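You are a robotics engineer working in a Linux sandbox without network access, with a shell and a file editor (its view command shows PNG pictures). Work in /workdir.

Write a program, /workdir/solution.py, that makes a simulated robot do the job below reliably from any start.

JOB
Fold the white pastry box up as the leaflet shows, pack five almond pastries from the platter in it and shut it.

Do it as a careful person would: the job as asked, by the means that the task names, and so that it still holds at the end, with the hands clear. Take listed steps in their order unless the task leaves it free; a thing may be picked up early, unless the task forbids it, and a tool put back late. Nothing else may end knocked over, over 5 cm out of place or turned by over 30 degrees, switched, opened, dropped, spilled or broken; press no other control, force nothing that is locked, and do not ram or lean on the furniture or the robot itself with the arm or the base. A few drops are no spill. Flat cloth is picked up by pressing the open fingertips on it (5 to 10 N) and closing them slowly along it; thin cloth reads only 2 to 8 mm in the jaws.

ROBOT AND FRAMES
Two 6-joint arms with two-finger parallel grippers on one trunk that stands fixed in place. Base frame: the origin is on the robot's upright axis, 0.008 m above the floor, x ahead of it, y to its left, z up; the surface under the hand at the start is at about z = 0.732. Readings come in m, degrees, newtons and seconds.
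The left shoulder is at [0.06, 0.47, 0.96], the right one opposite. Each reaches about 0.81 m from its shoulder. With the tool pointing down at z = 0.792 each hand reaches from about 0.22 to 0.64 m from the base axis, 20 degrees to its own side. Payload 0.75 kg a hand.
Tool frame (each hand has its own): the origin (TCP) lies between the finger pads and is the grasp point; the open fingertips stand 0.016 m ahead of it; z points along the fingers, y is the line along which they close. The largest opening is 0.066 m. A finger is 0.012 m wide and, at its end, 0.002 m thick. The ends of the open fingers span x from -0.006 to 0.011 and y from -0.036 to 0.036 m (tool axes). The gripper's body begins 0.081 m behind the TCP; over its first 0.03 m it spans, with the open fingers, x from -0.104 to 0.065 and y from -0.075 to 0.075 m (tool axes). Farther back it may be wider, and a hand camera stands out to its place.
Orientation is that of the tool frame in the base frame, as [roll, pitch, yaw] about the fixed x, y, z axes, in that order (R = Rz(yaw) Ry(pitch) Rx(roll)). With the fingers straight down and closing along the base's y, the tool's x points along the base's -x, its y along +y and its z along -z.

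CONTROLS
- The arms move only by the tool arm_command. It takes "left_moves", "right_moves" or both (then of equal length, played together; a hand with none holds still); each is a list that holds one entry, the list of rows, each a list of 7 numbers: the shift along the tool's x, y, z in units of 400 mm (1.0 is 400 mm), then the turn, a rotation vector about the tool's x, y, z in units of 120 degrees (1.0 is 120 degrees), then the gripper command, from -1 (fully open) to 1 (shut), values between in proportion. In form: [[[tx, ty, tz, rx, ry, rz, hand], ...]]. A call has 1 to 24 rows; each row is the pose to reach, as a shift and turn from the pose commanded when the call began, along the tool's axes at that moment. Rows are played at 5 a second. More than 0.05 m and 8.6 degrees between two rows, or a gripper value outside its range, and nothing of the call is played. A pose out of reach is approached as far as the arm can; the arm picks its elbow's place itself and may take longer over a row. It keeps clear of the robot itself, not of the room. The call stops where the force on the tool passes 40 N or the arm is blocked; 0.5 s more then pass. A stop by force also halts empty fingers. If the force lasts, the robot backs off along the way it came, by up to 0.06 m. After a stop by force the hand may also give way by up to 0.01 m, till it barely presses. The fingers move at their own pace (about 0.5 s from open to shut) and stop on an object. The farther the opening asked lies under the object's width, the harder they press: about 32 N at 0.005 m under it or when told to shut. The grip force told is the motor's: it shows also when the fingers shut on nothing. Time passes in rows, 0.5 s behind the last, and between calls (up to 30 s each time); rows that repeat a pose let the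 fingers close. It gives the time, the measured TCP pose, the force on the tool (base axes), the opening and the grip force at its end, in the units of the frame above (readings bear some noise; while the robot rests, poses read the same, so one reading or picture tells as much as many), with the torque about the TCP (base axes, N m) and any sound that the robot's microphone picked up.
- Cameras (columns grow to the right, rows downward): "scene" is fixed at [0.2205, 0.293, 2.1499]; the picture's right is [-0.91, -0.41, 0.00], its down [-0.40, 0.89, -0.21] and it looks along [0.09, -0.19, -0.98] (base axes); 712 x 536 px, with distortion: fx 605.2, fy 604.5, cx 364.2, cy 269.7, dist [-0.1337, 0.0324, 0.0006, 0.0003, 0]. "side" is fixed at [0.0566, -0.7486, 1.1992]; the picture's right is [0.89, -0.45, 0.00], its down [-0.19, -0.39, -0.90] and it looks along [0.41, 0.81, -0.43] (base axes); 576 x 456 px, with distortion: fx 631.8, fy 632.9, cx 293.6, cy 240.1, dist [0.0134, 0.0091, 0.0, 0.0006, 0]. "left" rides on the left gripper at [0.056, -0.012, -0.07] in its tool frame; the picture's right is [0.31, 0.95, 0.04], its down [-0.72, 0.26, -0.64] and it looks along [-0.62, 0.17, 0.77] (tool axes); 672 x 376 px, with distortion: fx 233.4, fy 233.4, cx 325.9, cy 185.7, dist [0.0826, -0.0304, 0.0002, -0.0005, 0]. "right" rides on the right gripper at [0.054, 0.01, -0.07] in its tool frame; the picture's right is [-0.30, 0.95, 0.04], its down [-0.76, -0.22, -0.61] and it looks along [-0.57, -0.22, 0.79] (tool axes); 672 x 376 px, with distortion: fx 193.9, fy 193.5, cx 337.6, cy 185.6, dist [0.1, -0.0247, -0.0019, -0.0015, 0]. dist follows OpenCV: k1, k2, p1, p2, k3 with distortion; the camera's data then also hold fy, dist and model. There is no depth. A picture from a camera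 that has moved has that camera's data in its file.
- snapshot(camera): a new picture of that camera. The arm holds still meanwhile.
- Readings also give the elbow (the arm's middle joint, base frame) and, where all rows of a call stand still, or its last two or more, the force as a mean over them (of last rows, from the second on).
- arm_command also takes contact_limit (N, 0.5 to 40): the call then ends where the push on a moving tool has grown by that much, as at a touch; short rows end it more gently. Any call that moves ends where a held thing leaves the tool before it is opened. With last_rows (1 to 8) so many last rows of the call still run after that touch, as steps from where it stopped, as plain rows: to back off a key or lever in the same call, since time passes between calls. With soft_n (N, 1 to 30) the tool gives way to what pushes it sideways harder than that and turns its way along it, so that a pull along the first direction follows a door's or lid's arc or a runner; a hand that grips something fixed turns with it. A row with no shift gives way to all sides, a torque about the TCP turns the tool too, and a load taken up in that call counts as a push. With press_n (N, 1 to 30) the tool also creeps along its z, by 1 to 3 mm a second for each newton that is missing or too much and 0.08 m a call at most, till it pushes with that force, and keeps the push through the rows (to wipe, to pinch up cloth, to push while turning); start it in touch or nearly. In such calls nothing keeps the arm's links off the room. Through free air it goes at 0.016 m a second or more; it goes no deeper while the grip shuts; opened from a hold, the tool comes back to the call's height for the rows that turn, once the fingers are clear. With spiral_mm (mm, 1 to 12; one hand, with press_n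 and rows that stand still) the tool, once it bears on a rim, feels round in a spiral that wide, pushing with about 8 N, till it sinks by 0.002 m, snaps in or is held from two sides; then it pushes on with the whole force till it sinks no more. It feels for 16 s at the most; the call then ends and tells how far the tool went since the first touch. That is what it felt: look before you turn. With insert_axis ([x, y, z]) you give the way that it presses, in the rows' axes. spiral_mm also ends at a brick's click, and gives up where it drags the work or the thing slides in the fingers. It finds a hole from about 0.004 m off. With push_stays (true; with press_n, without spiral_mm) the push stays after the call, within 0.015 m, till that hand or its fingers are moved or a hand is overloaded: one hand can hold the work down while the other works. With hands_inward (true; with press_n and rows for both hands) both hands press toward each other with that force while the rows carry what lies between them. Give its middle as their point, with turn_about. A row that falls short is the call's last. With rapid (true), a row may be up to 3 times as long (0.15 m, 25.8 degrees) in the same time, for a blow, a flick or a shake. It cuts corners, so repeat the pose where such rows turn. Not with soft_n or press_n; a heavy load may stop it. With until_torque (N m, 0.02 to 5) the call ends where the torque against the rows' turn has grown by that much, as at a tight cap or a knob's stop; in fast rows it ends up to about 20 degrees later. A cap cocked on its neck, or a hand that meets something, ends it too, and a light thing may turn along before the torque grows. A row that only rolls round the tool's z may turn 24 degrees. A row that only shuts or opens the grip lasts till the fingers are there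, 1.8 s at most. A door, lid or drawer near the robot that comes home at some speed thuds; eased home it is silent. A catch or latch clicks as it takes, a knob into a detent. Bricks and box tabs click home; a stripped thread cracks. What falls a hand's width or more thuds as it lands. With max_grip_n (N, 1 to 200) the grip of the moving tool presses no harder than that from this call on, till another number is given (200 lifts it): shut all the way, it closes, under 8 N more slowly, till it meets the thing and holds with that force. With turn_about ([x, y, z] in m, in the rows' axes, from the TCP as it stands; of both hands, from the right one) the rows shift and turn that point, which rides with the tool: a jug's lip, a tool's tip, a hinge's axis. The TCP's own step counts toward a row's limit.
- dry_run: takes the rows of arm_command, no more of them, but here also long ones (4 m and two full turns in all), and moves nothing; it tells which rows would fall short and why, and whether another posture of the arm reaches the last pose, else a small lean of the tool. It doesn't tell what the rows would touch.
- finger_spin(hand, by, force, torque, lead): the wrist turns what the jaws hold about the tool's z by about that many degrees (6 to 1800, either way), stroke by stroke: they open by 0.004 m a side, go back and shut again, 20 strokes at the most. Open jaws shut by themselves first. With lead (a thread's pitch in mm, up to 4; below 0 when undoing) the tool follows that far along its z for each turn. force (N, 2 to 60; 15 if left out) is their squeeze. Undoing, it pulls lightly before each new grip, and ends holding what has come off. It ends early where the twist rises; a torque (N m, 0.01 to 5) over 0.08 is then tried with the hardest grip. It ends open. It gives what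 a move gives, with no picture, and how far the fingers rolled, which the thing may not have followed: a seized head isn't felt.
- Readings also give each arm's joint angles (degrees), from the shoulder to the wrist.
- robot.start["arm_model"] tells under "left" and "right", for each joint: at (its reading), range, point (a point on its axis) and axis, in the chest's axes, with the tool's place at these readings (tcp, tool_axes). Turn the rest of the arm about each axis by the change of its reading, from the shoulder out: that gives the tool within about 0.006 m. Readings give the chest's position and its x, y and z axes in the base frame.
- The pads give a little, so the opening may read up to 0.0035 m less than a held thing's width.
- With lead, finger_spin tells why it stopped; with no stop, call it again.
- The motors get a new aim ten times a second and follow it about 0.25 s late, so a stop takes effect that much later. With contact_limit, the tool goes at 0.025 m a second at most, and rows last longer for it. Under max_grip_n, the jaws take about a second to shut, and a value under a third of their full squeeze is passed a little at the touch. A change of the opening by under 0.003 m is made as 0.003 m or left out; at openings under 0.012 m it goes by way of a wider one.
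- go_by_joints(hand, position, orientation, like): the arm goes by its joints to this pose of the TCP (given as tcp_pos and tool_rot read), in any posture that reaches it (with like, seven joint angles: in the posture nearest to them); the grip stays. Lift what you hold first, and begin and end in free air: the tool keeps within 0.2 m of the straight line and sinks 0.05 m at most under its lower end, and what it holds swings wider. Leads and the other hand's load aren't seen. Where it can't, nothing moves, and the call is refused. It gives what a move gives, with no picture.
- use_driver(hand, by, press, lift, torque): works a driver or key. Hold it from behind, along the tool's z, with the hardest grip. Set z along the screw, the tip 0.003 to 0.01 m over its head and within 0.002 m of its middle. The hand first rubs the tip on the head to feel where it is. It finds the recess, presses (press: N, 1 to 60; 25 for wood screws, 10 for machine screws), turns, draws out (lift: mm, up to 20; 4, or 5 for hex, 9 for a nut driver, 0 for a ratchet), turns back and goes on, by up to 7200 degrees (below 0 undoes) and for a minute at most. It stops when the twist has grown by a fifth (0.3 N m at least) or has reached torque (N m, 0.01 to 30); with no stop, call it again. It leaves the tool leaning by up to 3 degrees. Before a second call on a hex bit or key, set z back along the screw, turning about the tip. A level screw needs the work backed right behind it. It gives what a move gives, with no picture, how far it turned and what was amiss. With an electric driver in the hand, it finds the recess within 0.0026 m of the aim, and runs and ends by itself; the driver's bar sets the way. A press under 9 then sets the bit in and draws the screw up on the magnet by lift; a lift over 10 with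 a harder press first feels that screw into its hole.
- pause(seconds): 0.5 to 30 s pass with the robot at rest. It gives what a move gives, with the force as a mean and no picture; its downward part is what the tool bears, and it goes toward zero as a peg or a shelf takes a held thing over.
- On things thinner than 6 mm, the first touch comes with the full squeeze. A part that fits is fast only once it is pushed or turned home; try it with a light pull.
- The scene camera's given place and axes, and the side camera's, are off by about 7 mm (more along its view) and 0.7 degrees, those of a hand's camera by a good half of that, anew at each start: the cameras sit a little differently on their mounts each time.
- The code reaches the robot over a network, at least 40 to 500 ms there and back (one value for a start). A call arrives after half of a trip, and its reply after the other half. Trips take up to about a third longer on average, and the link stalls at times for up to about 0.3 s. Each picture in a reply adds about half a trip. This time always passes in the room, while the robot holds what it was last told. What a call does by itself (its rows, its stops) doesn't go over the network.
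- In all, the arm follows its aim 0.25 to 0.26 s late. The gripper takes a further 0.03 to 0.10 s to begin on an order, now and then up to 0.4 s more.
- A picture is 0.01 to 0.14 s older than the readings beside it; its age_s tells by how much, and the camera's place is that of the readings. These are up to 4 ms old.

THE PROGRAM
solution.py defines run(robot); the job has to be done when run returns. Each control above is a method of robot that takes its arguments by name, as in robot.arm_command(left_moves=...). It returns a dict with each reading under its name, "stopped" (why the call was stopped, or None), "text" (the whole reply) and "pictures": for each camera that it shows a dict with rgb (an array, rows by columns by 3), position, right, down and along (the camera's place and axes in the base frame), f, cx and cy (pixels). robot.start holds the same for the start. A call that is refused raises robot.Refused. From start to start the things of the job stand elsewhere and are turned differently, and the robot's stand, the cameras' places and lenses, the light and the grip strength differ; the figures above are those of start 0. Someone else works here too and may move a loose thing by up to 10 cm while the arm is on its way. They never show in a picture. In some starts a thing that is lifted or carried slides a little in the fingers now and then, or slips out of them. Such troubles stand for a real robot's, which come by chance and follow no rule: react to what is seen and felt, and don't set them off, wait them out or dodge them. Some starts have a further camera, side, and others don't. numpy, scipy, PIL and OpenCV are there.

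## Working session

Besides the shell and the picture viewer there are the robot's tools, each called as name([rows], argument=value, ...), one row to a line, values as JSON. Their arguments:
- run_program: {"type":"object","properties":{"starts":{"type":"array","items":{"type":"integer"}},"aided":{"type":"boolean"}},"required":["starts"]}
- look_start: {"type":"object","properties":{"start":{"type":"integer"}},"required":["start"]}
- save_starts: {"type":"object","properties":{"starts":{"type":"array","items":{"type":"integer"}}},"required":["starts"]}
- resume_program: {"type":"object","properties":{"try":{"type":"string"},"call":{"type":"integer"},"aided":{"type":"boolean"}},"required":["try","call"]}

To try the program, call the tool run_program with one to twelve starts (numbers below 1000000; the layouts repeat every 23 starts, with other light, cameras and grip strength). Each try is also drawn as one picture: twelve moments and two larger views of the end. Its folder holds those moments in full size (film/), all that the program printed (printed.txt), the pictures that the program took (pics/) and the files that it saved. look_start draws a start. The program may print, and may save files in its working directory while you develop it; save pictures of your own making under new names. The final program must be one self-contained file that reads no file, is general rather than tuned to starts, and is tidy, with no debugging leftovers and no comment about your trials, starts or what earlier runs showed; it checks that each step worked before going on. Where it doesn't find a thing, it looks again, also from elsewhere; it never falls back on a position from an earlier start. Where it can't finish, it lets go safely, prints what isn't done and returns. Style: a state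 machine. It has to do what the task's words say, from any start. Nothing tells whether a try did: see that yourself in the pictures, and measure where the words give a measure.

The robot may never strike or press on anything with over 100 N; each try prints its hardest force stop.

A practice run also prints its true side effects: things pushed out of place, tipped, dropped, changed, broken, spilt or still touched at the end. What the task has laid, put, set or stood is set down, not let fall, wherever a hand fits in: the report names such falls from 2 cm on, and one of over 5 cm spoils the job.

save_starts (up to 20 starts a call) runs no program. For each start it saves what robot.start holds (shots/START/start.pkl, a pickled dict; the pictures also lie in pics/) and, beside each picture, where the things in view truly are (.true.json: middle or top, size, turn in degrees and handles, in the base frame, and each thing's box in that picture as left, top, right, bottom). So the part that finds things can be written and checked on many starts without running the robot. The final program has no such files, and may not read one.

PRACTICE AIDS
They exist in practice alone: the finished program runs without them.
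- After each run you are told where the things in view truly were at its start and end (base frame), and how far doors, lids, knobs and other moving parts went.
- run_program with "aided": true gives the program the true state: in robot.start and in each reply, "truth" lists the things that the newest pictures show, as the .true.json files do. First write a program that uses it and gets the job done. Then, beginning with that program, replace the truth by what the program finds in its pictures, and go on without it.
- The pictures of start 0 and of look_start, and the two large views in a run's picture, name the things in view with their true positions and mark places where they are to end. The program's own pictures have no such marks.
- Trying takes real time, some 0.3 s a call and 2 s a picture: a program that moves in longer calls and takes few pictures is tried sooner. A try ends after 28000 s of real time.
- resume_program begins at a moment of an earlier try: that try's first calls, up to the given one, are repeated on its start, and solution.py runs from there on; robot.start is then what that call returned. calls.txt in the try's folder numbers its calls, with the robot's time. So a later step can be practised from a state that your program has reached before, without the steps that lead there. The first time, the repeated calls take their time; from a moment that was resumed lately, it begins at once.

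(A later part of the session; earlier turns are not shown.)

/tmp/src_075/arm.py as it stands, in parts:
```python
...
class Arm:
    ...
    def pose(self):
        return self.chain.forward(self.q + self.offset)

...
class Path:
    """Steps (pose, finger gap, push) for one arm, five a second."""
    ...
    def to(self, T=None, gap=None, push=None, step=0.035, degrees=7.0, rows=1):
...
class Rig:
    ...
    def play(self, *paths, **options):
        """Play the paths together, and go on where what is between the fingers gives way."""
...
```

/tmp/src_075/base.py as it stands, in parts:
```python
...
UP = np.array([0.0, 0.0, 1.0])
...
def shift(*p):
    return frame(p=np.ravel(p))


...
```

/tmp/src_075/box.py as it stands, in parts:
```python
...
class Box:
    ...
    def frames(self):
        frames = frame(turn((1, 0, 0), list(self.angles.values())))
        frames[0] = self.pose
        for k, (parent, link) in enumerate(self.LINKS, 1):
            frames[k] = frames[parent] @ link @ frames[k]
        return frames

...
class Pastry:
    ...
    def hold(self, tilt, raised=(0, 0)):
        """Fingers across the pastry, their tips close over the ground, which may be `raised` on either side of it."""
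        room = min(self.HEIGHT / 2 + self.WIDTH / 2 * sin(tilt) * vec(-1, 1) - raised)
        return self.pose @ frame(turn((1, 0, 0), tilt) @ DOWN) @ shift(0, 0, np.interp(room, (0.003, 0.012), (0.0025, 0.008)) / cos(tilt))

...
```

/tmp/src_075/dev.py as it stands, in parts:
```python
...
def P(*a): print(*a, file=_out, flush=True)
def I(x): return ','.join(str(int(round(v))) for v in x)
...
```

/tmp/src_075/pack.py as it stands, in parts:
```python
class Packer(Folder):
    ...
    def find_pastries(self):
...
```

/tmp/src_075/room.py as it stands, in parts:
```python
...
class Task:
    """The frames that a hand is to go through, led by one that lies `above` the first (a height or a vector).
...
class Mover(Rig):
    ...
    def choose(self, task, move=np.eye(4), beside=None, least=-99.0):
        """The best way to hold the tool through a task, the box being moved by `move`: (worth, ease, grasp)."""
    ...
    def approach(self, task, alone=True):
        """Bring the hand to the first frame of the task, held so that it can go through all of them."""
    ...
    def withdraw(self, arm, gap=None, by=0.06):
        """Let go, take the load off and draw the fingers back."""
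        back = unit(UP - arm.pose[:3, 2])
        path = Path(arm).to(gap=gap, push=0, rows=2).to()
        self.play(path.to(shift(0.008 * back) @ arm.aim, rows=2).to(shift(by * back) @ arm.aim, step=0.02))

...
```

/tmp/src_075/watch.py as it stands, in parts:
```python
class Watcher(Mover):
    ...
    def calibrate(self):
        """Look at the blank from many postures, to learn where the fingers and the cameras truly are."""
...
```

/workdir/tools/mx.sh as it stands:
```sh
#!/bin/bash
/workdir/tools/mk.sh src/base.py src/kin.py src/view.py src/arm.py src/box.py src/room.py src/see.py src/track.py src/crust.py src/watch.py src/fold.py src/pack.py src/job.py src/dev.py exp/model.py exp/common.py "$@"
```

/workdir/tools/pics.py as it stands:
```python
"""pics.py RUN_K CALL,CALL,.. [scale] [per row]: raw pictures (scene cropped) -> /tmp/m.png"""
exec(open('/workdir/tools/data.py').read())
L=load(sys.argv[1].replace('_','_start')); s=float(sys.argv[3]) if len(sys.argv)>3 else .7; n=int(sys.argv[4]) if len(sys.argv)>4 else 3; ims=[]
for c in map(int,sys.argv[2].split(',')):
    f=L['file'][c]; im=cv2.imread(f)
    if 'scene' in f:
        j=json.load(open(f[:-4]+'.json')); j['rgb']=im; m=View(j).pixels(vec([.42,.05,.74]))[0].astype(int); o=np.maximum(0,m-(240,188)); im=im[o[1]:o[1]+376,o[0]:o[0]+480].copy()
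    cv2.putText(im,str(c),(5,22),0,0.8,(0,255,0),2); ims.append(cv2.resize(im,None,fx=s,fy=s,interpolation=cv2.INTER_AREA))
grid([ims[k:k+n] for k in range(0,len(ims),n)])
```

```bash
cd /workdir && for d in runs/06[569]_* runs/07[145]_*; do echo "${d#runs/}: $(grep -E '^[0-9]+ (grip) ' $d/out.txt | sed -E 's/.* g([0-9]+\/[0-9]+).*/\1/' | tr '\n' ' ') max $(grep -oE ' g[0-9]+/[0-9]+' $d/out.txt | cut -d/ -f2 | sort -n | tail -1)"; done | sed s/start// | paste - - | column -t -s$'\t'; cat src/arm.py
```

```text
class Trouble(Exception):
    """A step did not work out."""


class Arm:
    """One arm: its calibration, its last command, its last reading, and the postures that the robot has barred."""

    STIFFNESS = vec(3.0, 4.0, 3.5, 2.0, 2.5, 0.5)
    HAND = vec([3, 3, -8, 8], [3, -3, -8, 8], [1, 9, -34, 14], [1, -9, -34, 14], [0, 13, -66, 21], [0, -13, -66, 21],
               [0, -57, -114, 28], [0, -25, -117, 30], [0, 25, -117, 30], [0, 57, -114, 28], [55, 0, -94, 22],
               [-86, 0, -128, 33], [-48, 0, -138, 22], [0, 0, -150, 36], [0, 0, -190, 32]) / 1000

    def __init__(self, name, start):
        self.name = name
        self.chain = Chain(start["arm_model"][name], frame(np.array(start["chest axes"]).T, start["chest position"]))
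        self.offset, self.grasp, self.barred = np.zeros(6), np.eye(4), []
        self.read(start)
        self.mount = self.told_mount = inv(self.chain.forward(self.q)) @ View(start["pictures"][name]).pose
        self.aim_gap = self.gap
        self.assume(self.q)

    def read(self, reply):
        R = Rotation.from_euler("xyz", reply[self.name + "_tool_rot"], degrees=True).as_matrix()
        angles = np.array(reply[self.name + "_joint angles"])[Chain.USED]
        q = self.chain.inverse(frame(R, reply[self.name + "_tcp_pos"]) @ shift(0, 0, TIP), angles)
        self.q = angles if q is None or np.abs(q - angles).max() > 1.5 else q
        self.gap = reply[self.name + "_finger_gap"]
        self.grip = reply[self.name + "_finger_force"]
        self.force = np.array(reply[self.name + "_ft_force"])

    def assume(self, q):
        """Take q as what the motors are now told."""
        self.told, self.wanted = q.copy(), self.q.copy()
        self.slack, self.trim = np.full(6, 0.5), np.zeros(6)
        self.aim, self.aim_push = self.tips, np.zeros(3)

    @property
    def pose(self):
        return self.chain.forward(self.q + self.offset)

    @property
    def tips(self):
        """The frame that the steps are planned in: between the fingertips, y closing, z going in."""
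        return self.pose @ inv(self.grasp)

    def tcp(self, q):
        """The tool's pose as the robot itself reckons it."""
        return self.chain.forward(q) @ shift(0, 0, -TIP)

    def angles(self, T):
        q = self.chain.inverse(T)
        return None if q is None else q - self.offset

    def margin(self, q):
        """Degrees to the nearest joint limit or to a stretched elbow or wrist; negative out of reach."""
        if q is None:
            return -90.0
        return min((q - self.chain.range[:, 0]).min(), (self.chain.range[:, 1] - q).min(), q[4] - 8, q[2] - 22)

    def is_barred(self, postures):
        return any((np.abs(postures - q).max(1) < 5).any() for q in self.barred)

    def balls(self, q, gap):
        """Balls (x, y, z, radius) that fill out the fingers (the first six), the hand and the forearm."""
        links = self.chain.links(np.asarray(q) + self.offset)
        hand = self.HAND + np.outer([1, -1] * 3 + [0] * (len(self.HAND) - 6), (0, gap / 2, 0, 0))
        parts = ((links[5] @ self.chain.home, hand),
                 (links[2], np.c_[np.linspace(self.chain.points[2], self.chain.points[4], 6), [0.045] * 6]))
        centres = np.concatenate([P[:, :3] @ T[..., :3, :3].swapaxes(-1, -2) + T[..., None, :3, 3] for T, P in parts], -2)
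        radii = np.concatenate([P[:, 3:] for _, P in parts])
        return np.concatenate([centres, np.broadcast_to(radii, (*centres.shape[:-1], 1))], -1)

    def lag(self, q):
        """How far friction leaves each joint off its command, going up and going down."""
        shoulder, elbow = self.chain.weight(q)
        return (vec(-0.15, 0.2, 0.25 * elbow - 0.85, -0.3, -0.3, -0.3),
                vec(0.15, 0.25 * shoulder + 0.55, 0.3 * elbow - 0.1, 0.3, 0.3, 0.3))

    def command(self, T, push):
        """Motor angles that bring the tool to T with the given push, allowing for friction."""
        q = self.angles(T @ self.grasp)
        if self.margin(q) < -4 or np.abs(q - self.wanted).max() > 90:
            self.assume(self.told)
            raise Trouble(f"a pose is out of the {self.name} arm's reach")
        self.slack = np.clip(self.slack - (q - self.wanted) / 0.12, 0, 1)
        rising, falling = self.lag(q)
        self.wanted, self.aim, self.aim_push = q, T, push
        load = self.chain.jacobian(q)[:3].T @ push / self.STIFFNESS
        slack = 0.5 + (self.slack - 0.5) * np.interp(-push[2], (0, 10), (1.0, 0.45))
        q = q - rising - slack * (falling - rising) + load + self.trim
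        return np.clip(q, self.chain.range[:, 0] + 0.5, self.chain.range[:, 1] - 0.5)


class Path:
    """Steps (pose, finger gap, push) for one arm, five a second."""

    def __init__(self, arm):
        self.arm, self.steps = arm, []

    @property
    def end(self):
        return self.steps[-1] if self.steps else (self.arm.aim, self.arm.aim_gap, self.arm.aim_push)

    def to(self, T=None, gap=None, push=None, step=0.035, degrees=7.0, rows=1):
        A, gap0, push0 = self.end
        T, gap = A if T is None else T, gap0 if gap is None else gap
        push = push0 if push is None else np.asarray(push, float) * np.ones(3)
        rows = int(np.ceil(max(rows, np.linalg.norm(T[:3, 3] - A[:3, 3]) / step,
                               np.linalg.norm(rotvec(A[:3, :3].T @ T[:3, :3])) / degrees)))
        for t in np.arange(1, rows + 1) / rows:
            self.steps.append((blend(A, T, t), gap0 + t * (gap - gap0), push0 + t * (push - push0)))
        return self

    def through(self, frames, **pace):
        for T in frames:
            self.to(T, **pace)
        return self


class Rig:
    """Both arms and the cameras."""

    def __init__(self, robot):
        self.robot = robot
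        self.left, self.right = self.arms = [Arm(name, robot.start) for name in HANDS]
        self.heard = ""

    def take(self, reply):
        for arm in self.arms:
            arm.read(reply)
        self.heard += " ".join(line for line in reply["text"].split("\n") if line.startswith("heard"))
        return reply

    def rows(self, arm, goals):
        """Rows that take the arm through these motor angles and finger gaps."""
        home, rows = inv(arm.tcp(arm.told)), []
        for goal in goals:
            D = home @ arm.tcp(goal[:6])
            rows.append([*(D[:3, 3] / 0.4).tolist(), *(rotvec(D[:3, :3]) / 120).tolist(),
                         float(np.clip(1 - 2 * goal[6] / OPEN, -1, 1))])
        arm.told, arm.aim_gap = goals[-1, :6], goals[-1, 6]
        return [rows]

    def filled(self, arms, goals):
        """The goals, with more between those that are over a row apart."""
        out = [np.array([np.r_[arm.told, arm.aim_gap] for arm in arms])]
        for goal in goals:
            steps = [amounts(inv(arm.tcp(a[:6])) @ arm.tcp(b[:6])) for arm, a, b in zip(arms, out[-1], goal)]
            parts = max(max(np.linalg.norm(step[:3]) / 7.8, np.linalg.norm(step[3:]) / 46) for step in steps)
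            out.extend(np.linspace(out[-1], goal, int(parts) + 2)[1:])
        return np.array(out[1:])

    def play(self, *paths, **options):
        """Play the paths together, and go on where what is between the fingers gives way."""
        arms, count = [path.arm for path in paths], max(len(path.steps) for path in paths)
        steps = zip(*(path.steps + [path.end] * (count - len(path.steps)) for path in paths))
        goals = np.array([[np.r_[arm.command(T, push), gap] for arm, (T, gap, push) in zip(arms, step)] for step in steps])
        while len(goals):
            goals, done = self.filled(arms, goals), 24
            moves = {arm.name + "_moves": self.rows(arm, goals[:done, k]) for k, arm in enumerate(arms)}
            try:
                reply = self.take(self.robot.arm_command(**moves, **options))
                amiss = "an arm fell short of its aim" if "out of reach" in reply["text"] else reply["stopped"]
            except self.robot.Refused as refusal:
                amiss = str(refusal)
            if amiss and "left the tool" in amiss:
                row = re.search(r"in row (\d+)", amiss)
                done = int(row.group(1)) if row else done
                for arm in arms:
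                    arm.told = arm.q
            elif amiss:
                for arm in arms:
                    arm.assume(arm.q)
                    arm.barred += [arm.q] * ("fell short" in amiss)
                raise Trouble(amiss)
            goals = goals[done:]

    def jump(self, arm, q):
        """Go straight to these joint angles, which also makes the command known exactly.

        The robot would take a way of its own if the tool strayed far from a straight line, so wide swings go in parts.
        """
        way = arm.tcp(np.linspace(arm.q, q, 20))[:, :3, 3]
        stray = np.linalg.norm(np.cross(way - way[0], unit(way[-1] - way[0] + 1e-6)), axis=1).max()
        if stray > 0.16 or way[:, 2].min() < way[[0, -1], 2].min() - 0.04:
            for part in ((arm.q + q) / 2, q):
                self.jump(arm, part)
            return
        told = q - np.where(q > arm.q, *arm.lag(q))
        tcp = arm.tcp(told)
        try:
            reply = self.take(self.robot.go_by_joints(
                hand=arm.name, position=tcp[:3, 3].tolist(), like=np.insert(told, 2, 0).tolist(),
                orientation=Rotation.from_matrix(tcp[:3, :3]).as_euler("xyz", degrees=True).tolist()))
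        except self.robot.Refused:
            return self.glide(arm, q)
        arm.assume(arm.q if reply["stopped"] else told)
        if reply["stopped"]:
            raise Trouble(str(reply["stopped"]))

    def glide(self, arm, q):
        """Go straight to these joint angles by rows; they stay barred if that fails."""
        arm.barred.append(q)
        path = Path(arm)
        for posture in np.linspace(arm.q, q, int(np.abs(q - arm.q).max() / 5) + 2):
            path.to(arm.chain.forward(posture + arm.offset) @ inv(arm.grasp), push=0)
        self.play(path)
        arm.barred.pop()bash: column: command not found
```

```bash
cd /workdir && for d in runs/06[569]_* runs/07[145]_*; do echo "${d#runs/}: $(grep -E '^[0-9]+ (grip) ' $d/out.txt | sed -E 's/.* g([0-9]+\/[0-9]+).*/\1/' | tr '\n' ' ')max $(grep -oE ' g[0-9]+/[0-9]+' $d/out.txt | cut -d/ -f2 | sort -n | tail -1)"; done | sed s/start// ; grep -E "^ *(723|724|725) " runs/075_start135/calls.txt | cut -c1-600; grep -A12 SHOVE runs/075_start71/out.txt | cut -c1-120;  grep -B8 -A6 "not between" runs/075_start71/out.txt | cut -c1-120
```

```text
065_1: 0/13 0/3 0/5 32/3 30/4 30/3 31/3 29/3 max 21
065_10: 28/4 28/4 29/3 29/3 29/3 max 27
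065_11: 0/14 0/0 0/0 0/22 30/2 28/3 29/4 29/5 29/4 29/4 max 28
065_2: 30/3 29/3 29/4 29/4 30/3 30/3 max 24
065_3: 31/3 31/3 30/4 30/4 30/4 max 29
065_4: 0/12 28/3 0/0 29/4 32/3 30/5 30/4 31/3 max 34
065_5: 28/5 27/5 28/5 28/4 27/5 32/2 max 34
065_6: 31/3 29/5 31/3 30/4 30/4 max 34
065_8: 28/4 28/4 28/4 27/4 26/4 28/3 max 29
065_9: 27/5 27/4 40/3 41/3 27/3 27/5 27/4 max 32
066_11: 0/21 0/7 26/4 28/4 29/4 28/4 max 28
066_2: 30/2 30/3 30/3 30/2 29/3 max 24
066_23: 27/4 26/4 26/4 27/4 24/5 max 34
066_24: 29/3 30/4 28/4 28/5 29/4 max 32
066_27: 30/2 31/3 32/2 32/3 32/2 max 26
066_28: 29/4 30/3 28/4 28/3 27/4 max 33
066_3: 30/4 31/4 30/4 30/4 30/4 max 28
066_8: 27/4 28/3 28/3 27/4 27/4 max 28
069_12: 28/2 30/3 30/3 30/3 29/3 max 21
069_13: 28/5 28/4 28/3 28/4 29/4 27/4 max 28
069_14: 28/3 28/4 28/4 27/4 29/2 27/4 28/4 max 30
069_15: 30/5 31/4 30/4 31/3 30/4 max 32
069_16: 31/4 31/2 30/4 30/3 30/4 max 30
069_17: 29/3 31/4 27/5 28/4 28/4 max 34
069_18: 28/4 27/5 27/6 27/5 28/3 max 32
069_19: max 23
069_20: max 
069_21: 25/4 25/3 30/2 26/5 28/3 max 34
069_22: max 28
071_36: 29/2 27/5 27/4 29/3 27/4 max 29
071_42: 30/5 31/4 30/5 30/4 31/3 max 33
071_43: max 33
071_45: 29/4 29/2 27/4 27/4 26/4 max 32
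071_46: 28/3 28/4 27/4 27/4 28/3 28/3 27/4 max 29
071_47: 31/3 31/3 30/3 32/3 30/3 max 23
071_49: 29/5 31/3 30/5 30/5 31/4 max 30
071_51: 28/5 28/3 27/4 26/4 28/3 max 34
071_55: 28/4 29/4 28/5 28/6 27/5 max 34
071_56: 27/4 27/5 28/5 27/4 28/3 max 34
071_57: 30/3 30/2 29/5 28/6 27/3 30/3 11/1 5/1 13/2 12/2 29/4 25/2 17/1 max 28
071_66: max 33
074_111: 31/4 31/4 30/3 31/4 31/3 max 25
074_112: 30/3 29/3 30/3 30/2 29/3 0/0 0/11 0/7 0/6 0/3 0/0 max 22
074_71: 29/5 30/2 29/4 29/5 28/5 max 33
074_73: 29/4 29/4 31/3 29/5 29/4 max 34
074_75: 28/4 29/5 30/3 29/4 30/3 max 34
074_76: 27/4 27/4 26/4 26/4 27/4 27/4 max 30
074_77: 29/4 29/4 28/3 29/3 29/4 max 26
074_80: 27/5 29/4 28/5 28/5 29/3 max 34
074_81: 29/3 29/4 28/5 29/3 29/3 max 34
074_82: 28/3 29/3 29/3 30/3 28/4 max 24
074_83: 28/5 27/4 28/4 28/4 28/5 max 33
074_91: 27/5 26/5 29/4 27/6 26/6 max 34
075_101: 28/4 26/4 28/3 28/3 28/4 max 30
075_102: 27/5 29/4 27/5 28/6 28/4 max 34
075_107: 32/3 32/3 32/4 32/4 32/4 max 22
075_108: 30/4 29/5 31/3 28/5 29/4 max 34
075_114: 29/3 30/3 28/3 28/3 29/3 max 24
075_135: 28/3 28/2 28/4 25/5 28/3 25/7 max 34
075_71: 29/4 28/4 27/5 30/3 29/4 28/5 max 34
075_92: 26/5 27/4 26/5 25/4 27/3 max 34
075_93: 31/2 30/4 29/3 28/5 28/5 max 29
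075_95: 31/3 30/3 30/4 30/3 30/3 max 26
075_97: 28/5 31/3 29/2 29/4 28/4 max 34
075_99: 29/4 27/5 28/4 28/3 27/4 27/5 max 34
723 1576.9 s arm_command
724 1580.8 s arm_command
725 1585.0 s arm_command
SHOVE
696 see m0.043 B381,67 4
701 pastries 1 65,-12 7,63 20,-17 -19,-21 -81,-21
702 pastries 1 65,-12 7,63 20,-17 -19,-21 -86,-22
708 pushed l-117,-21,16 e-1,1,-2 F5,-12,-6 g36/0  
716 see m0.023 B381,67 4
721 pastries 1 65,-11 6,63 19,-17 -20,-21 -76,-23
722 pastries 1 65,-11 6,63 19,-17 -20,-21 -76,-23
722 t1560 >> shut_lid
730 half l-44,38,87 e1,0,2 F-4,7,6 g40/0 r-45,-99,36 e0,-1,-1 F-6,-7,5 g40/0  
734 taken l-45,38,86 e0,0,0 F-4,6,4 g40/0 r-44,-66,111 e1,0,0 F6,10,0 g46/0  
735 backed l-45,99,34 e0,1,0 F-5,6,5 g40/0 r-44,-66,111 e1,0,0 F3,6,-1 g46/0  
736 tuck 66 62 r-45,-67,102 e0,-2,-7 F10,14,0 g43/0  
504 pastries 1 135,-231 155,-184 86,-267 39,-308 5,-376
509 slot 0 right gap 0.050 tilt [  0. -26.]  
509 t1154 >> move_pastry
509 hover 1 135,-231 151,-184 86,-267 39,-308 5,-376
512 at r151,-184,3 e0,0,-3 F-4,-3,3 g51/0  
513 grip r151,-184,2 e0,0,-3 F-3,-2,3 g29/4  
   ! 514 stopped in row 7 (right hand): the held thing left the tool; the commanded pose is now the measured one
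516 carried r5,62,94 e5,1,6 F-6,-11,2 g0/26  
While packing the pastries: the pastry is not between the fingers
524 see m0.018 B380,65 5
530 pastries 1 134,-231 152,-184 85,-267 38,-308 4,-376
531 pastries 1 134,-231 152,-184 86,-266 38,-308 4,-376
536 slot 0 right gap 0.050 tilt [  0. -26.]  
536 t1205 >> move_pastry
536 hover 1 134,-231 147,-184 86,-266 38,-308 4,-376
```

```bash
cd /workdir && sed -n '/^class Pastry/,$p' src/box.py && sed -n '/def approach/,/def withdraw/p' src/room.py | head -60 && cat > exp/grip.py <<'EOF'
def main(x):
    x.calibrate(); x.find_pastries(); x.things.pop(); arm = x.right
    p = sorted(x.pastries, key=lambda p: np.linalg.norm(p.pose[:3, 3] - arm.chain.shoulder))[1]
    pick = p.hold(0, np.zeros(2)); task = Task(arm, [pick], 0.05, 40, -0.05 * pick[:3, 2])
    x.play(x.approach(task, alone=False).to(pick, step=.012).to())
    R = collections.defaultdict(list)
    for k in range(7):
        for name, force, rows, end in (('jump4', 4, 1, 0), ('jump3', 3, 1, 0), ('jump2', 2, 1, 0), ('ramp4', 4, 10, .018), ('ramp3', 3, 10, .018), ('near3', 3, 1, .022)):
            x.play(Path(arm).to(gap=.048 + .0007 * k).to(rows=2), max_grip_n=200)
            x.play(Path(arm).to(gap=end, rows=rows).to(rows=5), max_grip_n=force); R[name].append((arm.gap * 1000, arm.grip))
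    for n, v in R.items(): P(n, *[f'{g:.1f}/{f:.1f}' for g, f in v])
    for force in (3, 2):
        x.play(Path(arm).to(gap=.05).to(rows=2), max_grip_n=200); x.play(Path(arm).to(gap=0).to(rows=5), max_grip_n=force); g = arm.gap
        x.play(Path(arm).to(shift(.04 * UP) @ pick, step=.015).to(rows=5)); P('lift', force, g, arm.gap); x.play(Path(arm).to(pick, step=.01).to())
    x.play(Path(arm).to(gap=.05).to(rows=2), max_grip_n=200); x.withdraw(arm)
EOF
tools/mx.sh exp/grip.py
```

```text
class Pastry:
    """A pastry's frame: x along it, z up, in its middle."""

    LENGTH, WIDTH, HEIGHT = 0.099, 0.0345, 0.0235
    HALF = vec(LENGTH, WIDTH, HEIGHT) / 2
    WAYS = np.array([unit(way) for way in itertools.product((-1, -0.1, 0.1, 1), repeat=3)])

    def __init__(self, pose):
        self.pose = pose

    def skin(self):
        """Points on the rounded corners."""
        return apply(self.pose, np.sign(self.WAYS) * (self.HALF - 0.009) + 0.009 * self.WAYS)

    def hold(self, tilt, raised=(0, 0)):
        """Fingers across the pastry, their tips close over the ground, which may be `raised` on either side of it."""
        room = min(self.HEIGHT / 2 + self.WIDTH / 2 * sin(tilt) * vec(-1, 1) - raised)
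        return self.pose @ frame(turn((1, 0, 0), tilt) @ DOWN) @ shift(0, 0, np.interp(room, (0.003, 0.012), (0.0025, 0.008)) / cos(tilt))

    def rolled(self, angle):
        """The pastry rolled about its length and raised so that it rests on its edge."""
        rise = (self.WIDTH * abs(sin(angle)) - self.HEIGHT * (1 - cos(angle))) / 2
        return Pastry(self.pose @ frame(turn((1, 0, 0), angle), (0, 0, rise)))

    def lies_at(self, other):
        D = inv(other.pose) @ self.pose
        return abs(D[0, 3]) < 0.016 and abs(D[1, 3]) < 0.013 and abs(D[1, 0]) < sin(14)
    def approach(self, task, alone=True):
        """Bring the hand to the first frame of the task, held so that it can go through all of them."""
        arm, other = task.arm, self.other(task.arm)
        if alone:
            self.make_room(task)
        if not (task.partner or self.engaged(other)) and self.choose(task, beside=self.aside(arm) + (0, 0, 0, 0.04))[0] < self.choose(task)[0]:
            self.park(other)
        _, ease, G = self.choose(task, beside=self.aside(arm))
        if ease < -0.3:
            raise Trouble(f"the {arm.name} hand has no room")
        self.travel(arm, arm.angles(shift(0.004 * UP) @ task.frames[0] @ G))
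        arm.grasp = G
        arm.aim = arm.tips
        return Path(arm).to(task.frames[0], task.gap).to().to()

    def withdraw(self, arm, gap=None, by=0.06):
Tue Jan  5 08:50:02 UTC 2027
```

run_program(starts=[135,107], aided=true)

```text
start 135: the program ran to its end; ended at 382 s after 181 calls; force stops 0; side effects: pillow broken; picture: runs/076_start135/film.png
truly, at the start (base frame, m): white pastry box middle [0.322, 0.291, 0.751], turned -157.0 degrees; almond pastry middle [0.56, -0.183, 0.766], turned -86.0 degrees; white pastry box inside top [0.323, 0.289, 0.753], turned -157.0 degrees; almond pastry middle [0.676, -0.175, 0.766], turned -102.0 degrees; almond pastry middle [0.485, -0.204, 0.766], turned -91.0 degrees; almond pastry middle [0.61, -0.199, 0.766], turned 93.0 degrees; almond pastry middle [0.422, -0.214, 0.766], turned -78.0 degrees; white pastry box back wall middle [0.367, 0.184, 0.751], turned to -0.0 degrees (shut 90.0, open 0.0); white pastry box lid middle [0.41, 0.081, 0.751], turned to 0.0 degrees (shut 90.0, open 0.0); white pastry box right back ear middle [0.242, 0.131, 0.751], turned to 0.0 degrees (shut 90.0, open 0.0); white pastry box right lid wing middle [0.295, 0.029, 0.751], turned to 0.0 degrees (shut 90.0, open 0.0); white pastry box right side middle [0.197, 0.238, 0.751], turned to 0.0 degrees (shut 90.0, open 0.0); white pastry box lid flap middle [0.452, -0.017, 0.751], turned to 0.0 degrees (shut 90.0, open 0.0); white pastry box left lid wing middle [0.528, 0.128, 0.751], turned to 0.0 degrees (shut 90.0, open 0.0); white pastry box left back ear middle [0.492, 0.237, 0.751], turned to 0.0 degrees (shut 90.0, open 0.0); white pastry box left side middle [0.447, 0.344, 0.751], turned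 to 0.0 degrees (shut 90.0, open 0.0)
truly, at the end (base frame, m): white pastry box middle [0.322, 0.291, 0.751], turned -157.0 degrees; almond pastry middle [0.464, -0.201, 0.766], turned -99.0 degrees; white pastry box inside top [0.323, 0.289, 0.753], turned -157.0 degrees; almond pastry middle [0.677, -0.175, 0.766], turned -102.0 degrees; almond pastry middle [0.612, -0.198, 0.766], turned 93.0 degrees; almond pastry middle [0.423, -0.214, 0.766], turned -78.0 degrees; almond pastry middle [0.561, -0.182, 0.766], turned -86.0 degrees; platter middle [0.559, -0.197, 0.755], turned 106.0 degrees; white pastry box lid flap middle [0.452, -0.017, 0.751], turned to 0.0 degrees (shut 90.0, open 0.0); white pastry box lid middle [0.41, 0.081, 0.751], turned to 0.0 degrees (shut 90.0, open 0.0); white pastry box right lid wing middle [0.295, 0.029, 0.751], turned to 0.0 degrees (shut 90.0, open 0.0); white pastry box left lid wing middle [0.528, 0.128, 0.751], turned to 0.0 degrees (shut 90.0, open 0.0); white pastry box back wall middle [0.367, 0.184, 0.751], turned to -0.0 degrees (shut 90.0, open 0.0); white pastry box right back ear middle [0.242, 0.131, 0.751], turned to 0.0 degrees (shut 90.0, open 0.0); white pastry box inner wall middle [0.255, 0.449, 0.751], turned to -0.0 degrees (shut 90.0, open 0.0); white pastry box left back ear middle [0.492, 0.237, 0.751], turned to 0.0 degrees (shut 90.0, open 0.0)
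truly, parts that move: white pastry box back wall turns from 90 (shut) to 0 (open) degrees: -0 at the start, -0 to -0 on the way, -0 at the end; white pastry box lid turns from 90 (shut) to 0 (open) degrees: 0 at the start, 0 to 0 on the way, 0 at the end; white pastry box right back ear turns from 90 (shut) to 0 (open) degrees: 0 at the start, 0 to 0 on the way, 0 at the end; white pastry box right lid wing turns from 90 (shut) to 0 (open) degrees: 0 at the start, 0 to 0 on the way, 0 at the end; white pastry box right side turns from 90 (shut) to 0 (open) degrees: 0 at the start, 0 to 0 on the way, 0 at the end; white pastry box lid flap turns from 90 (shut) to 0 (open) degrees: 0 at the start, 0 to 0 on the way, 0 at the end; white pastry box left lid wing turns from 90 (shut) to 0 (open) degrees: 0 at the start, 0 to 0 on the way, 0 at the end; white pastry box left back ear turns from 90 (shut) to 0 (open) degrees: 0 at the start, 0 to 0 on the way, 0 at the end

start 107: the program ran to its end; ended at 357 s after 180 calls; force stops 0; side effects: none; picture: runs/076_start107/film.png
truly, at the start (base frame, m): white pastry box middle [0.456, 0.142, 0.741], turned -11.0 degrees; almond pastry middle [0.567, -0.183, 0.755], turned 116.0 degrees; white pastry box inside top [0.456, 0.144, 0.742], turned -11.0 degrees; almond pastry middle [0.441, -0.192, 0.755], turned -89.0 degrees; almond pastry middle [0.499, -0.201, 0.755], turned 101.0 degrees; almond pastry middle [0.387, -0.221, 0.755], turned 89.0 degrees; almond pastry middle [0.329, -0.232, 0.755], turned 100.0 degrees; platter middle [0.444, -0.201, 0.744], turned -78.0 degrees; white pastry box left front ear middle [0.299, 0.053, 0.741], turned to -0.0 degrees (shut 90.0, open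 0.0); white pastry box left side middle [0.322, 0.168, 0.741], turned to 0.0 degrees (shut 90.0, open 0.0); white pastry box front wall middle [0.433, 0.028, 0.741], turned to -0.0 degrees (shut 90.0, open 0.0); white pastry box wall top middle [0.428, 0.0, 0.741], turned to -0.0 degrees (shut 90.0, open 0.0); white pastry box inner wall middle [0.422, -0.026, 0.741], turned to -0.0 degrees (shut 90.0, open 0.0); white pastry box left back ear middle [0.345, 0.282, 0.741], turned to 0.0 degrees (shut 90.0, open 0.0); white pastry box back wall middle [0.478, 0.256, 0.741], turned to -0.0 degrees (shut 90.0, open 0.0); white pastry box right front ear middle [0.566, 0.0, 0.741], turned to -0.0 degrees (shut 90.0, open 0.0)
truly, at the end (base frame, m): white pastry box middle [0.456, 0.142, 0.741], turned -11.0 degrees; almond pastry middle [0.388, -0.221, 0.755], turned 89.0 degrees; white pastry box inside top [0.456, 0.144, 0.742], turned -11.0 degrees; almond pastry middle [0.441, -0.192, 0.755], turned -89.0 degrees; almond pastry middle [0.499, -0.201, 0.755], turned 101.0 degrees; almond pastry middle [0.329, -0.232, 0.755], turned 100.0 degrees; almond pastry middle [0.567, -0.183, 0.755], turned 116.0 degrees; platter middle [0.444, -0.201, 0.744], turned -78.0 degrees; white pastry box inner wall middle [0.422, -0.026, 0.741], turned to -0.0 degrees (shut 90.0, open 0.0); white pastry box wall top middle [0.428, 0.0, 0.741], turned to -0.0 degrees (shut 90.0, open 0.0); white pastry box front wall middle [0.433, 0.028, 0.741], turned to -0.0 degrees (shut 90.0, open 0.0); white pastry box right front ear middle [0.566, 0.0, 0.741], turned to -0.0 degrees (shut 90.0, open 0.0); white pastry box left front ear middle [0.299, 0.053, 0.741], turned to -0.0 degrees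 (shut 90.0, open 0.0); white pastry box right side middle [0.589, 0.116, 0.741], turned to 0.0 degrees (shut 90.0, open 0.0); white pastry box left side middle [0.322, 0.168, 0.741], turned to 0.0 degrees (shut 90.0, open 0.0)
truly, parts that move: white pastry box left front ear turns from 90 (shut) to 0 (open) degrees: -0 at the start, -0 to -0 on the way, -0 at the end; white pastry box left side turns from 90 (shut) to 0 (open) degrees: 0 at the start, 0 to 0 on the way, 0 at the end; white pastry box front wall turns from 90 (shut) to 0 (open) degrees: -0 at the start, -0 to -0 on the way, -0 at the end; white pastry box wall top turns from 90 (shut) to 0 (open) degrees: -0 at the start, -0 to -0 on the way, -0 at the end; white pastry box inner wall turns from 90 (shut) to 0 (open) degrees: -0 at the start, -0 to -0 on the way, -0 at the end; white pastry box left back ear turns from 90 (shut) to 0 (open) degrees: 0 at the start, 0 to 0 on the way, 0 at the end; white pastry box back wall turns from 90 (shut) to 0 (open) degrees: -0 at the start, -0 to -0 on the way, -0 at the end; white pastry box right front ear turns from 90 (shut) to 0 (open) degrees: -0 at the start, -0 to -0 on the way, -0 at the end
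```

```bash
cd /workdir && tail -n 9 runs/076_*/out.txt | cut -c1-150
```

```text
==> runs/076_start107/out.txt <==
 83 pastries 0 -54,-385 3,-373 174,-301 110,-332 50,-335
jump4 31.8/3.3 31.8/3.2 32.2/2.6 31.6/4.0 31.8/3.2 31.8/3.5 32.2/2.9
jump3 32.6/2.9 33.2/1.7 32.8/1.6 33.2/2.2 32.4/2.2 31.2/3.6 32.4/2.4
jump2 31.6/2.5 33.8/1.6 32.2/3.0 32.4/2.6 33.8/1.4 33.8/1.4 32.8/2.4
ramp4 31.6/3.0 31.6/3.2 31.6/3.8 31.8/3.3 32.0/3.0 31.8/3.2 32.0/2.6
ramp3 33.6/2.0 31.6/3.9 32.2/2.6 31.6/3.5 31.8/2.6 31.8/3.4 31.8/3.3
near3 32.2/2.7 32.0/2.6 32.0/3.6 32.0/3.0 32.0/3.0 31.2/3.8 31.8/3.7
lift 3 0.0322 0.0322
lift 2 0.0324 0.0322

==> runs/076_start135/out.txt <==
jump4 25.7/4.3 24.2/4.9 22.9/4.6 19.1/3.2 14.5/4.6 15.0/3.6 14.7/4.1
jump3 26.4/3.5 24.0/3.8 22.7/4.2 18.0/4.1 15.4/2.2 14.7/3.7 14.7/3.5
jump2 26.4/3.0 22.0/3.1 22.7/4.3 20.7/1.5 14.5/3.9 14.3/2.9 16.3/1.0
ramp4 24.9/3.9 24.0/2.6 22.7/4.6 17.8/0.3 16.9/0.5 17.8/0.8 19.4/0.2
ramp3 26.0/2.9 24.0/2.9 22.0/4.9 18.7/0.0 17.2/0.5 19.4/0.1 18.3/0.2
near3 26.0/3.1 23.1/4.2 22.2/0.6 22.0/0.0 21.3/0.1 22.0/0.6 21.3/0.1
lift 3 0.0156 0.0156
   ! 177 stopped in row 4 (right hand): the held thing left the tool; the commanded pose is now the measured one
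lift 2 0.0147 0.0
```

```bash
cd /workdir && ls runs/076_start135/film runs/076_start135/pics | tr '\n' ' ' | cut -c1-900; head -20 runs/076_start135/out.txt | cut -c1-200; python3 tools/pics.py 075_135 720,726,662,668 0.9 2
```

```text
runs/076_start135/film: 00_0s.png 01_19s.png 02_42s.png 03_60s.png 04_86s.png 05_108s.png 06_129s.png 07_165s.png 08_210s.png 09_254s.png 10_321s.png 11_382s.png  runs/076_start135/pics: 000_left.json 000_left.png 000_right.json 000_right.png 000_scene.json 000_scene.png 000_side.json 000_side.png 005_scene.json 005_scene.png 009_left.json 009_left.png 012_left.json 012_left.png 016_left.json 016_left.png 019_left.json 019_left.png 023_left.json 023_left.png 027_left.json 027_left.png 030_left.json 030_left.png 034_left.json 034_left.png 037_left.json 037_left.png 041_left.json 041_left.png 044_left.json 044_left.png 048_left.json 048_left.png 054_right.json 054_right.png 058_right.json 058_right.png 061_right.json 061_right.png 065_right.json 065_right.png 068_right.json 068_right.png 072_right.json 072_right.png 075_right.json 075_right.png 079_right.json 079_right.png 082_right.json 0
calib error [ 0.2 -1.2 -1.2 -1.3]
 82 pastries 0 41,519 -145,566 104,504 -35,528 -75,562
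   ! 110 stopped in row 6 (right hand): the held thing left the tool; the commanded pose is now the measured one
   ! 122 stopped in row 6 (right hand): the held thing left the tool; the commanded pose is now the measured one
   ! 130 stopped in row 15 (right hand): the held thing left the tool; the commanded pose is now the measured one
jump4 25.7/4.3 24.2/4.9 22.9/4.6 19.1/3.2 14.5/4.6 15.0/3.6 14.7/4.1
jump3 26.4/3.5 24.0/3.8 22.7/4.2 18.0/4.1 15.4/2.2 14.7/3.7 14.7/3.5
jump2 26.4/3.0 22.0/3.1 22.7/4.3 20.7/1.5 14.5/3.9 14.3/2.9 16.3/1.0
ramp4 24.9/3.9 24.0/2.6 22.7/4.6 17.8/0.3 16.9/0.5 17.8/0.8 19.4/0.2
ramp3 26.0/2.9 24.0/2.9 22.0/4.9 18.7/0.0 17.2/0.5 19.4/0.1 18.3/0.2
near3 26.0/3.1 23.1/4.2 22.2/0.6 22.0/0.0 21.3/0.1 22.0/0.6 21.3/0.1
lift 3 0.0156 0.0156
   ! 177 stopped in row 4 (right hand): the held thing left the tool; the commanded pose is now the measured one
lift 2 0.0147 0.0
```

View /workdir/runs/076_start135/film.png

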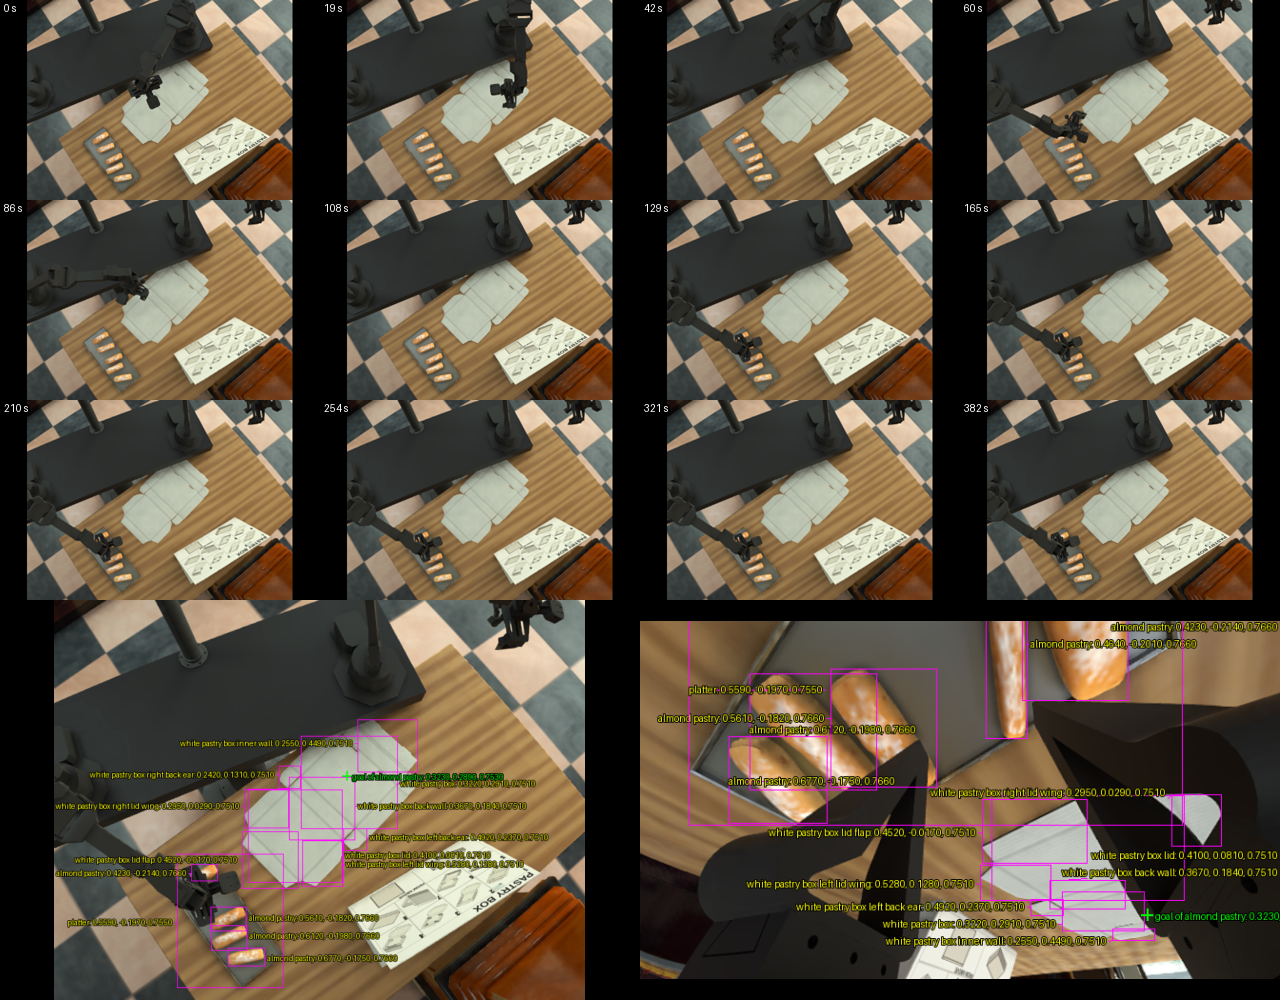

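View /tmp/m.png

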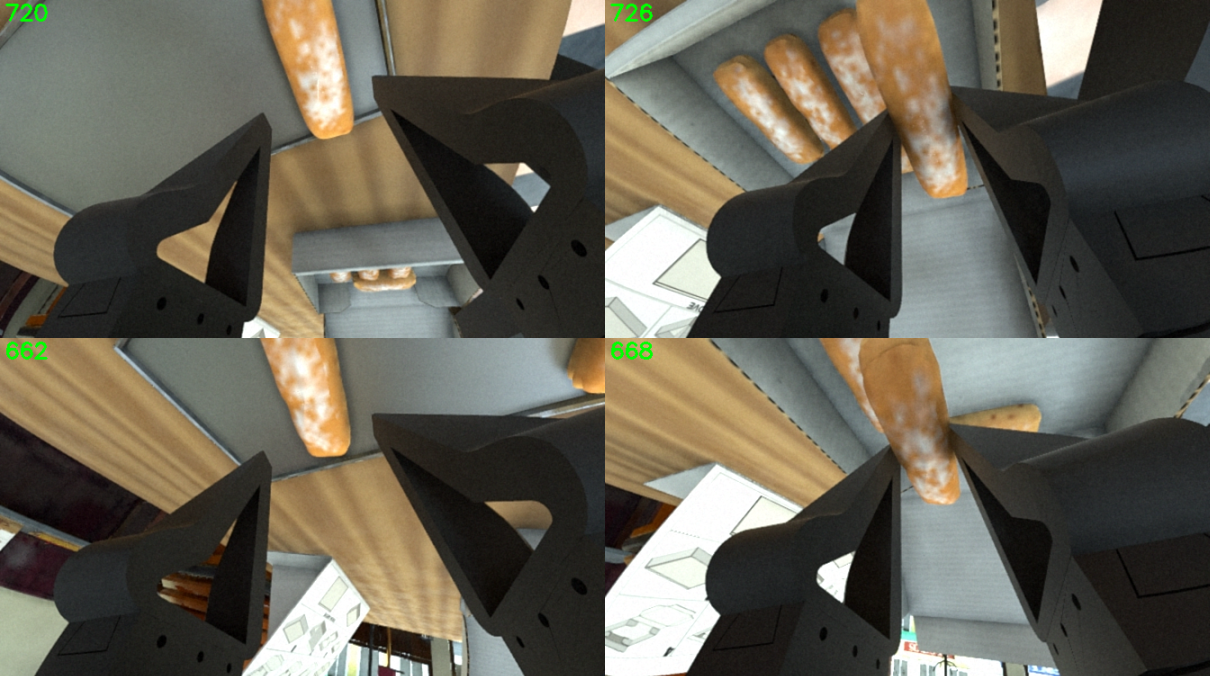

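```bash
cd /workdir && cat > exp/grip.py <<'EOF'
def main(x):
    x.calibrate(); x.find_pastries(); x.things.pop(); arm = x.right
    ps = sorted(x.pastries, key=lambda p: np.linalg.norm(p.pose[:3, 3] - arm.chain.shoulder))
    for p, (force, release) in zip(ps, ((4, 200), (4, 4), (2.5, 2.5), (1.5, 1.5), (2.5, 200))):
        tasks = [Task(arm, [F], 0.05, 40, -0.05 * F[:3, 2]) for F in (p.hold(t, np.zeros(2)) for t in (0, 10, -10, 18, -18))]
        task = max(tasks, key=lambda t: min(.5, x.choose(t)[1])); pick = task.frames[1]
        if x.choose(task)[1] < .2: continue
        x.play(x.approach(task, alone=False).to(pick, step=.012).to(), max_grip_n=200); R = []; O = []
        for k in range(12):
            x.play(Path(arm).to(gap=0).to(rows=7), max_grip_n=force); R.append((arm.gap * 1000, arm.grip))
            x.play(Path(arm).to(gap=.044 + .0007 * k).to(rows=3), max_grip_n=release); O.append((arm.gap - arm.aim_gap) * 1000)
        P(force, release, *[f'{g:.1f}/{f:.1f}' for g, f in R], 'open', I([min(O), max(O)])); x.withdraw(arm)
EOF
tools/mx.sh exp/grip.py
```

```text
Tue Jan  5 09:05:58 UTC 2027
```

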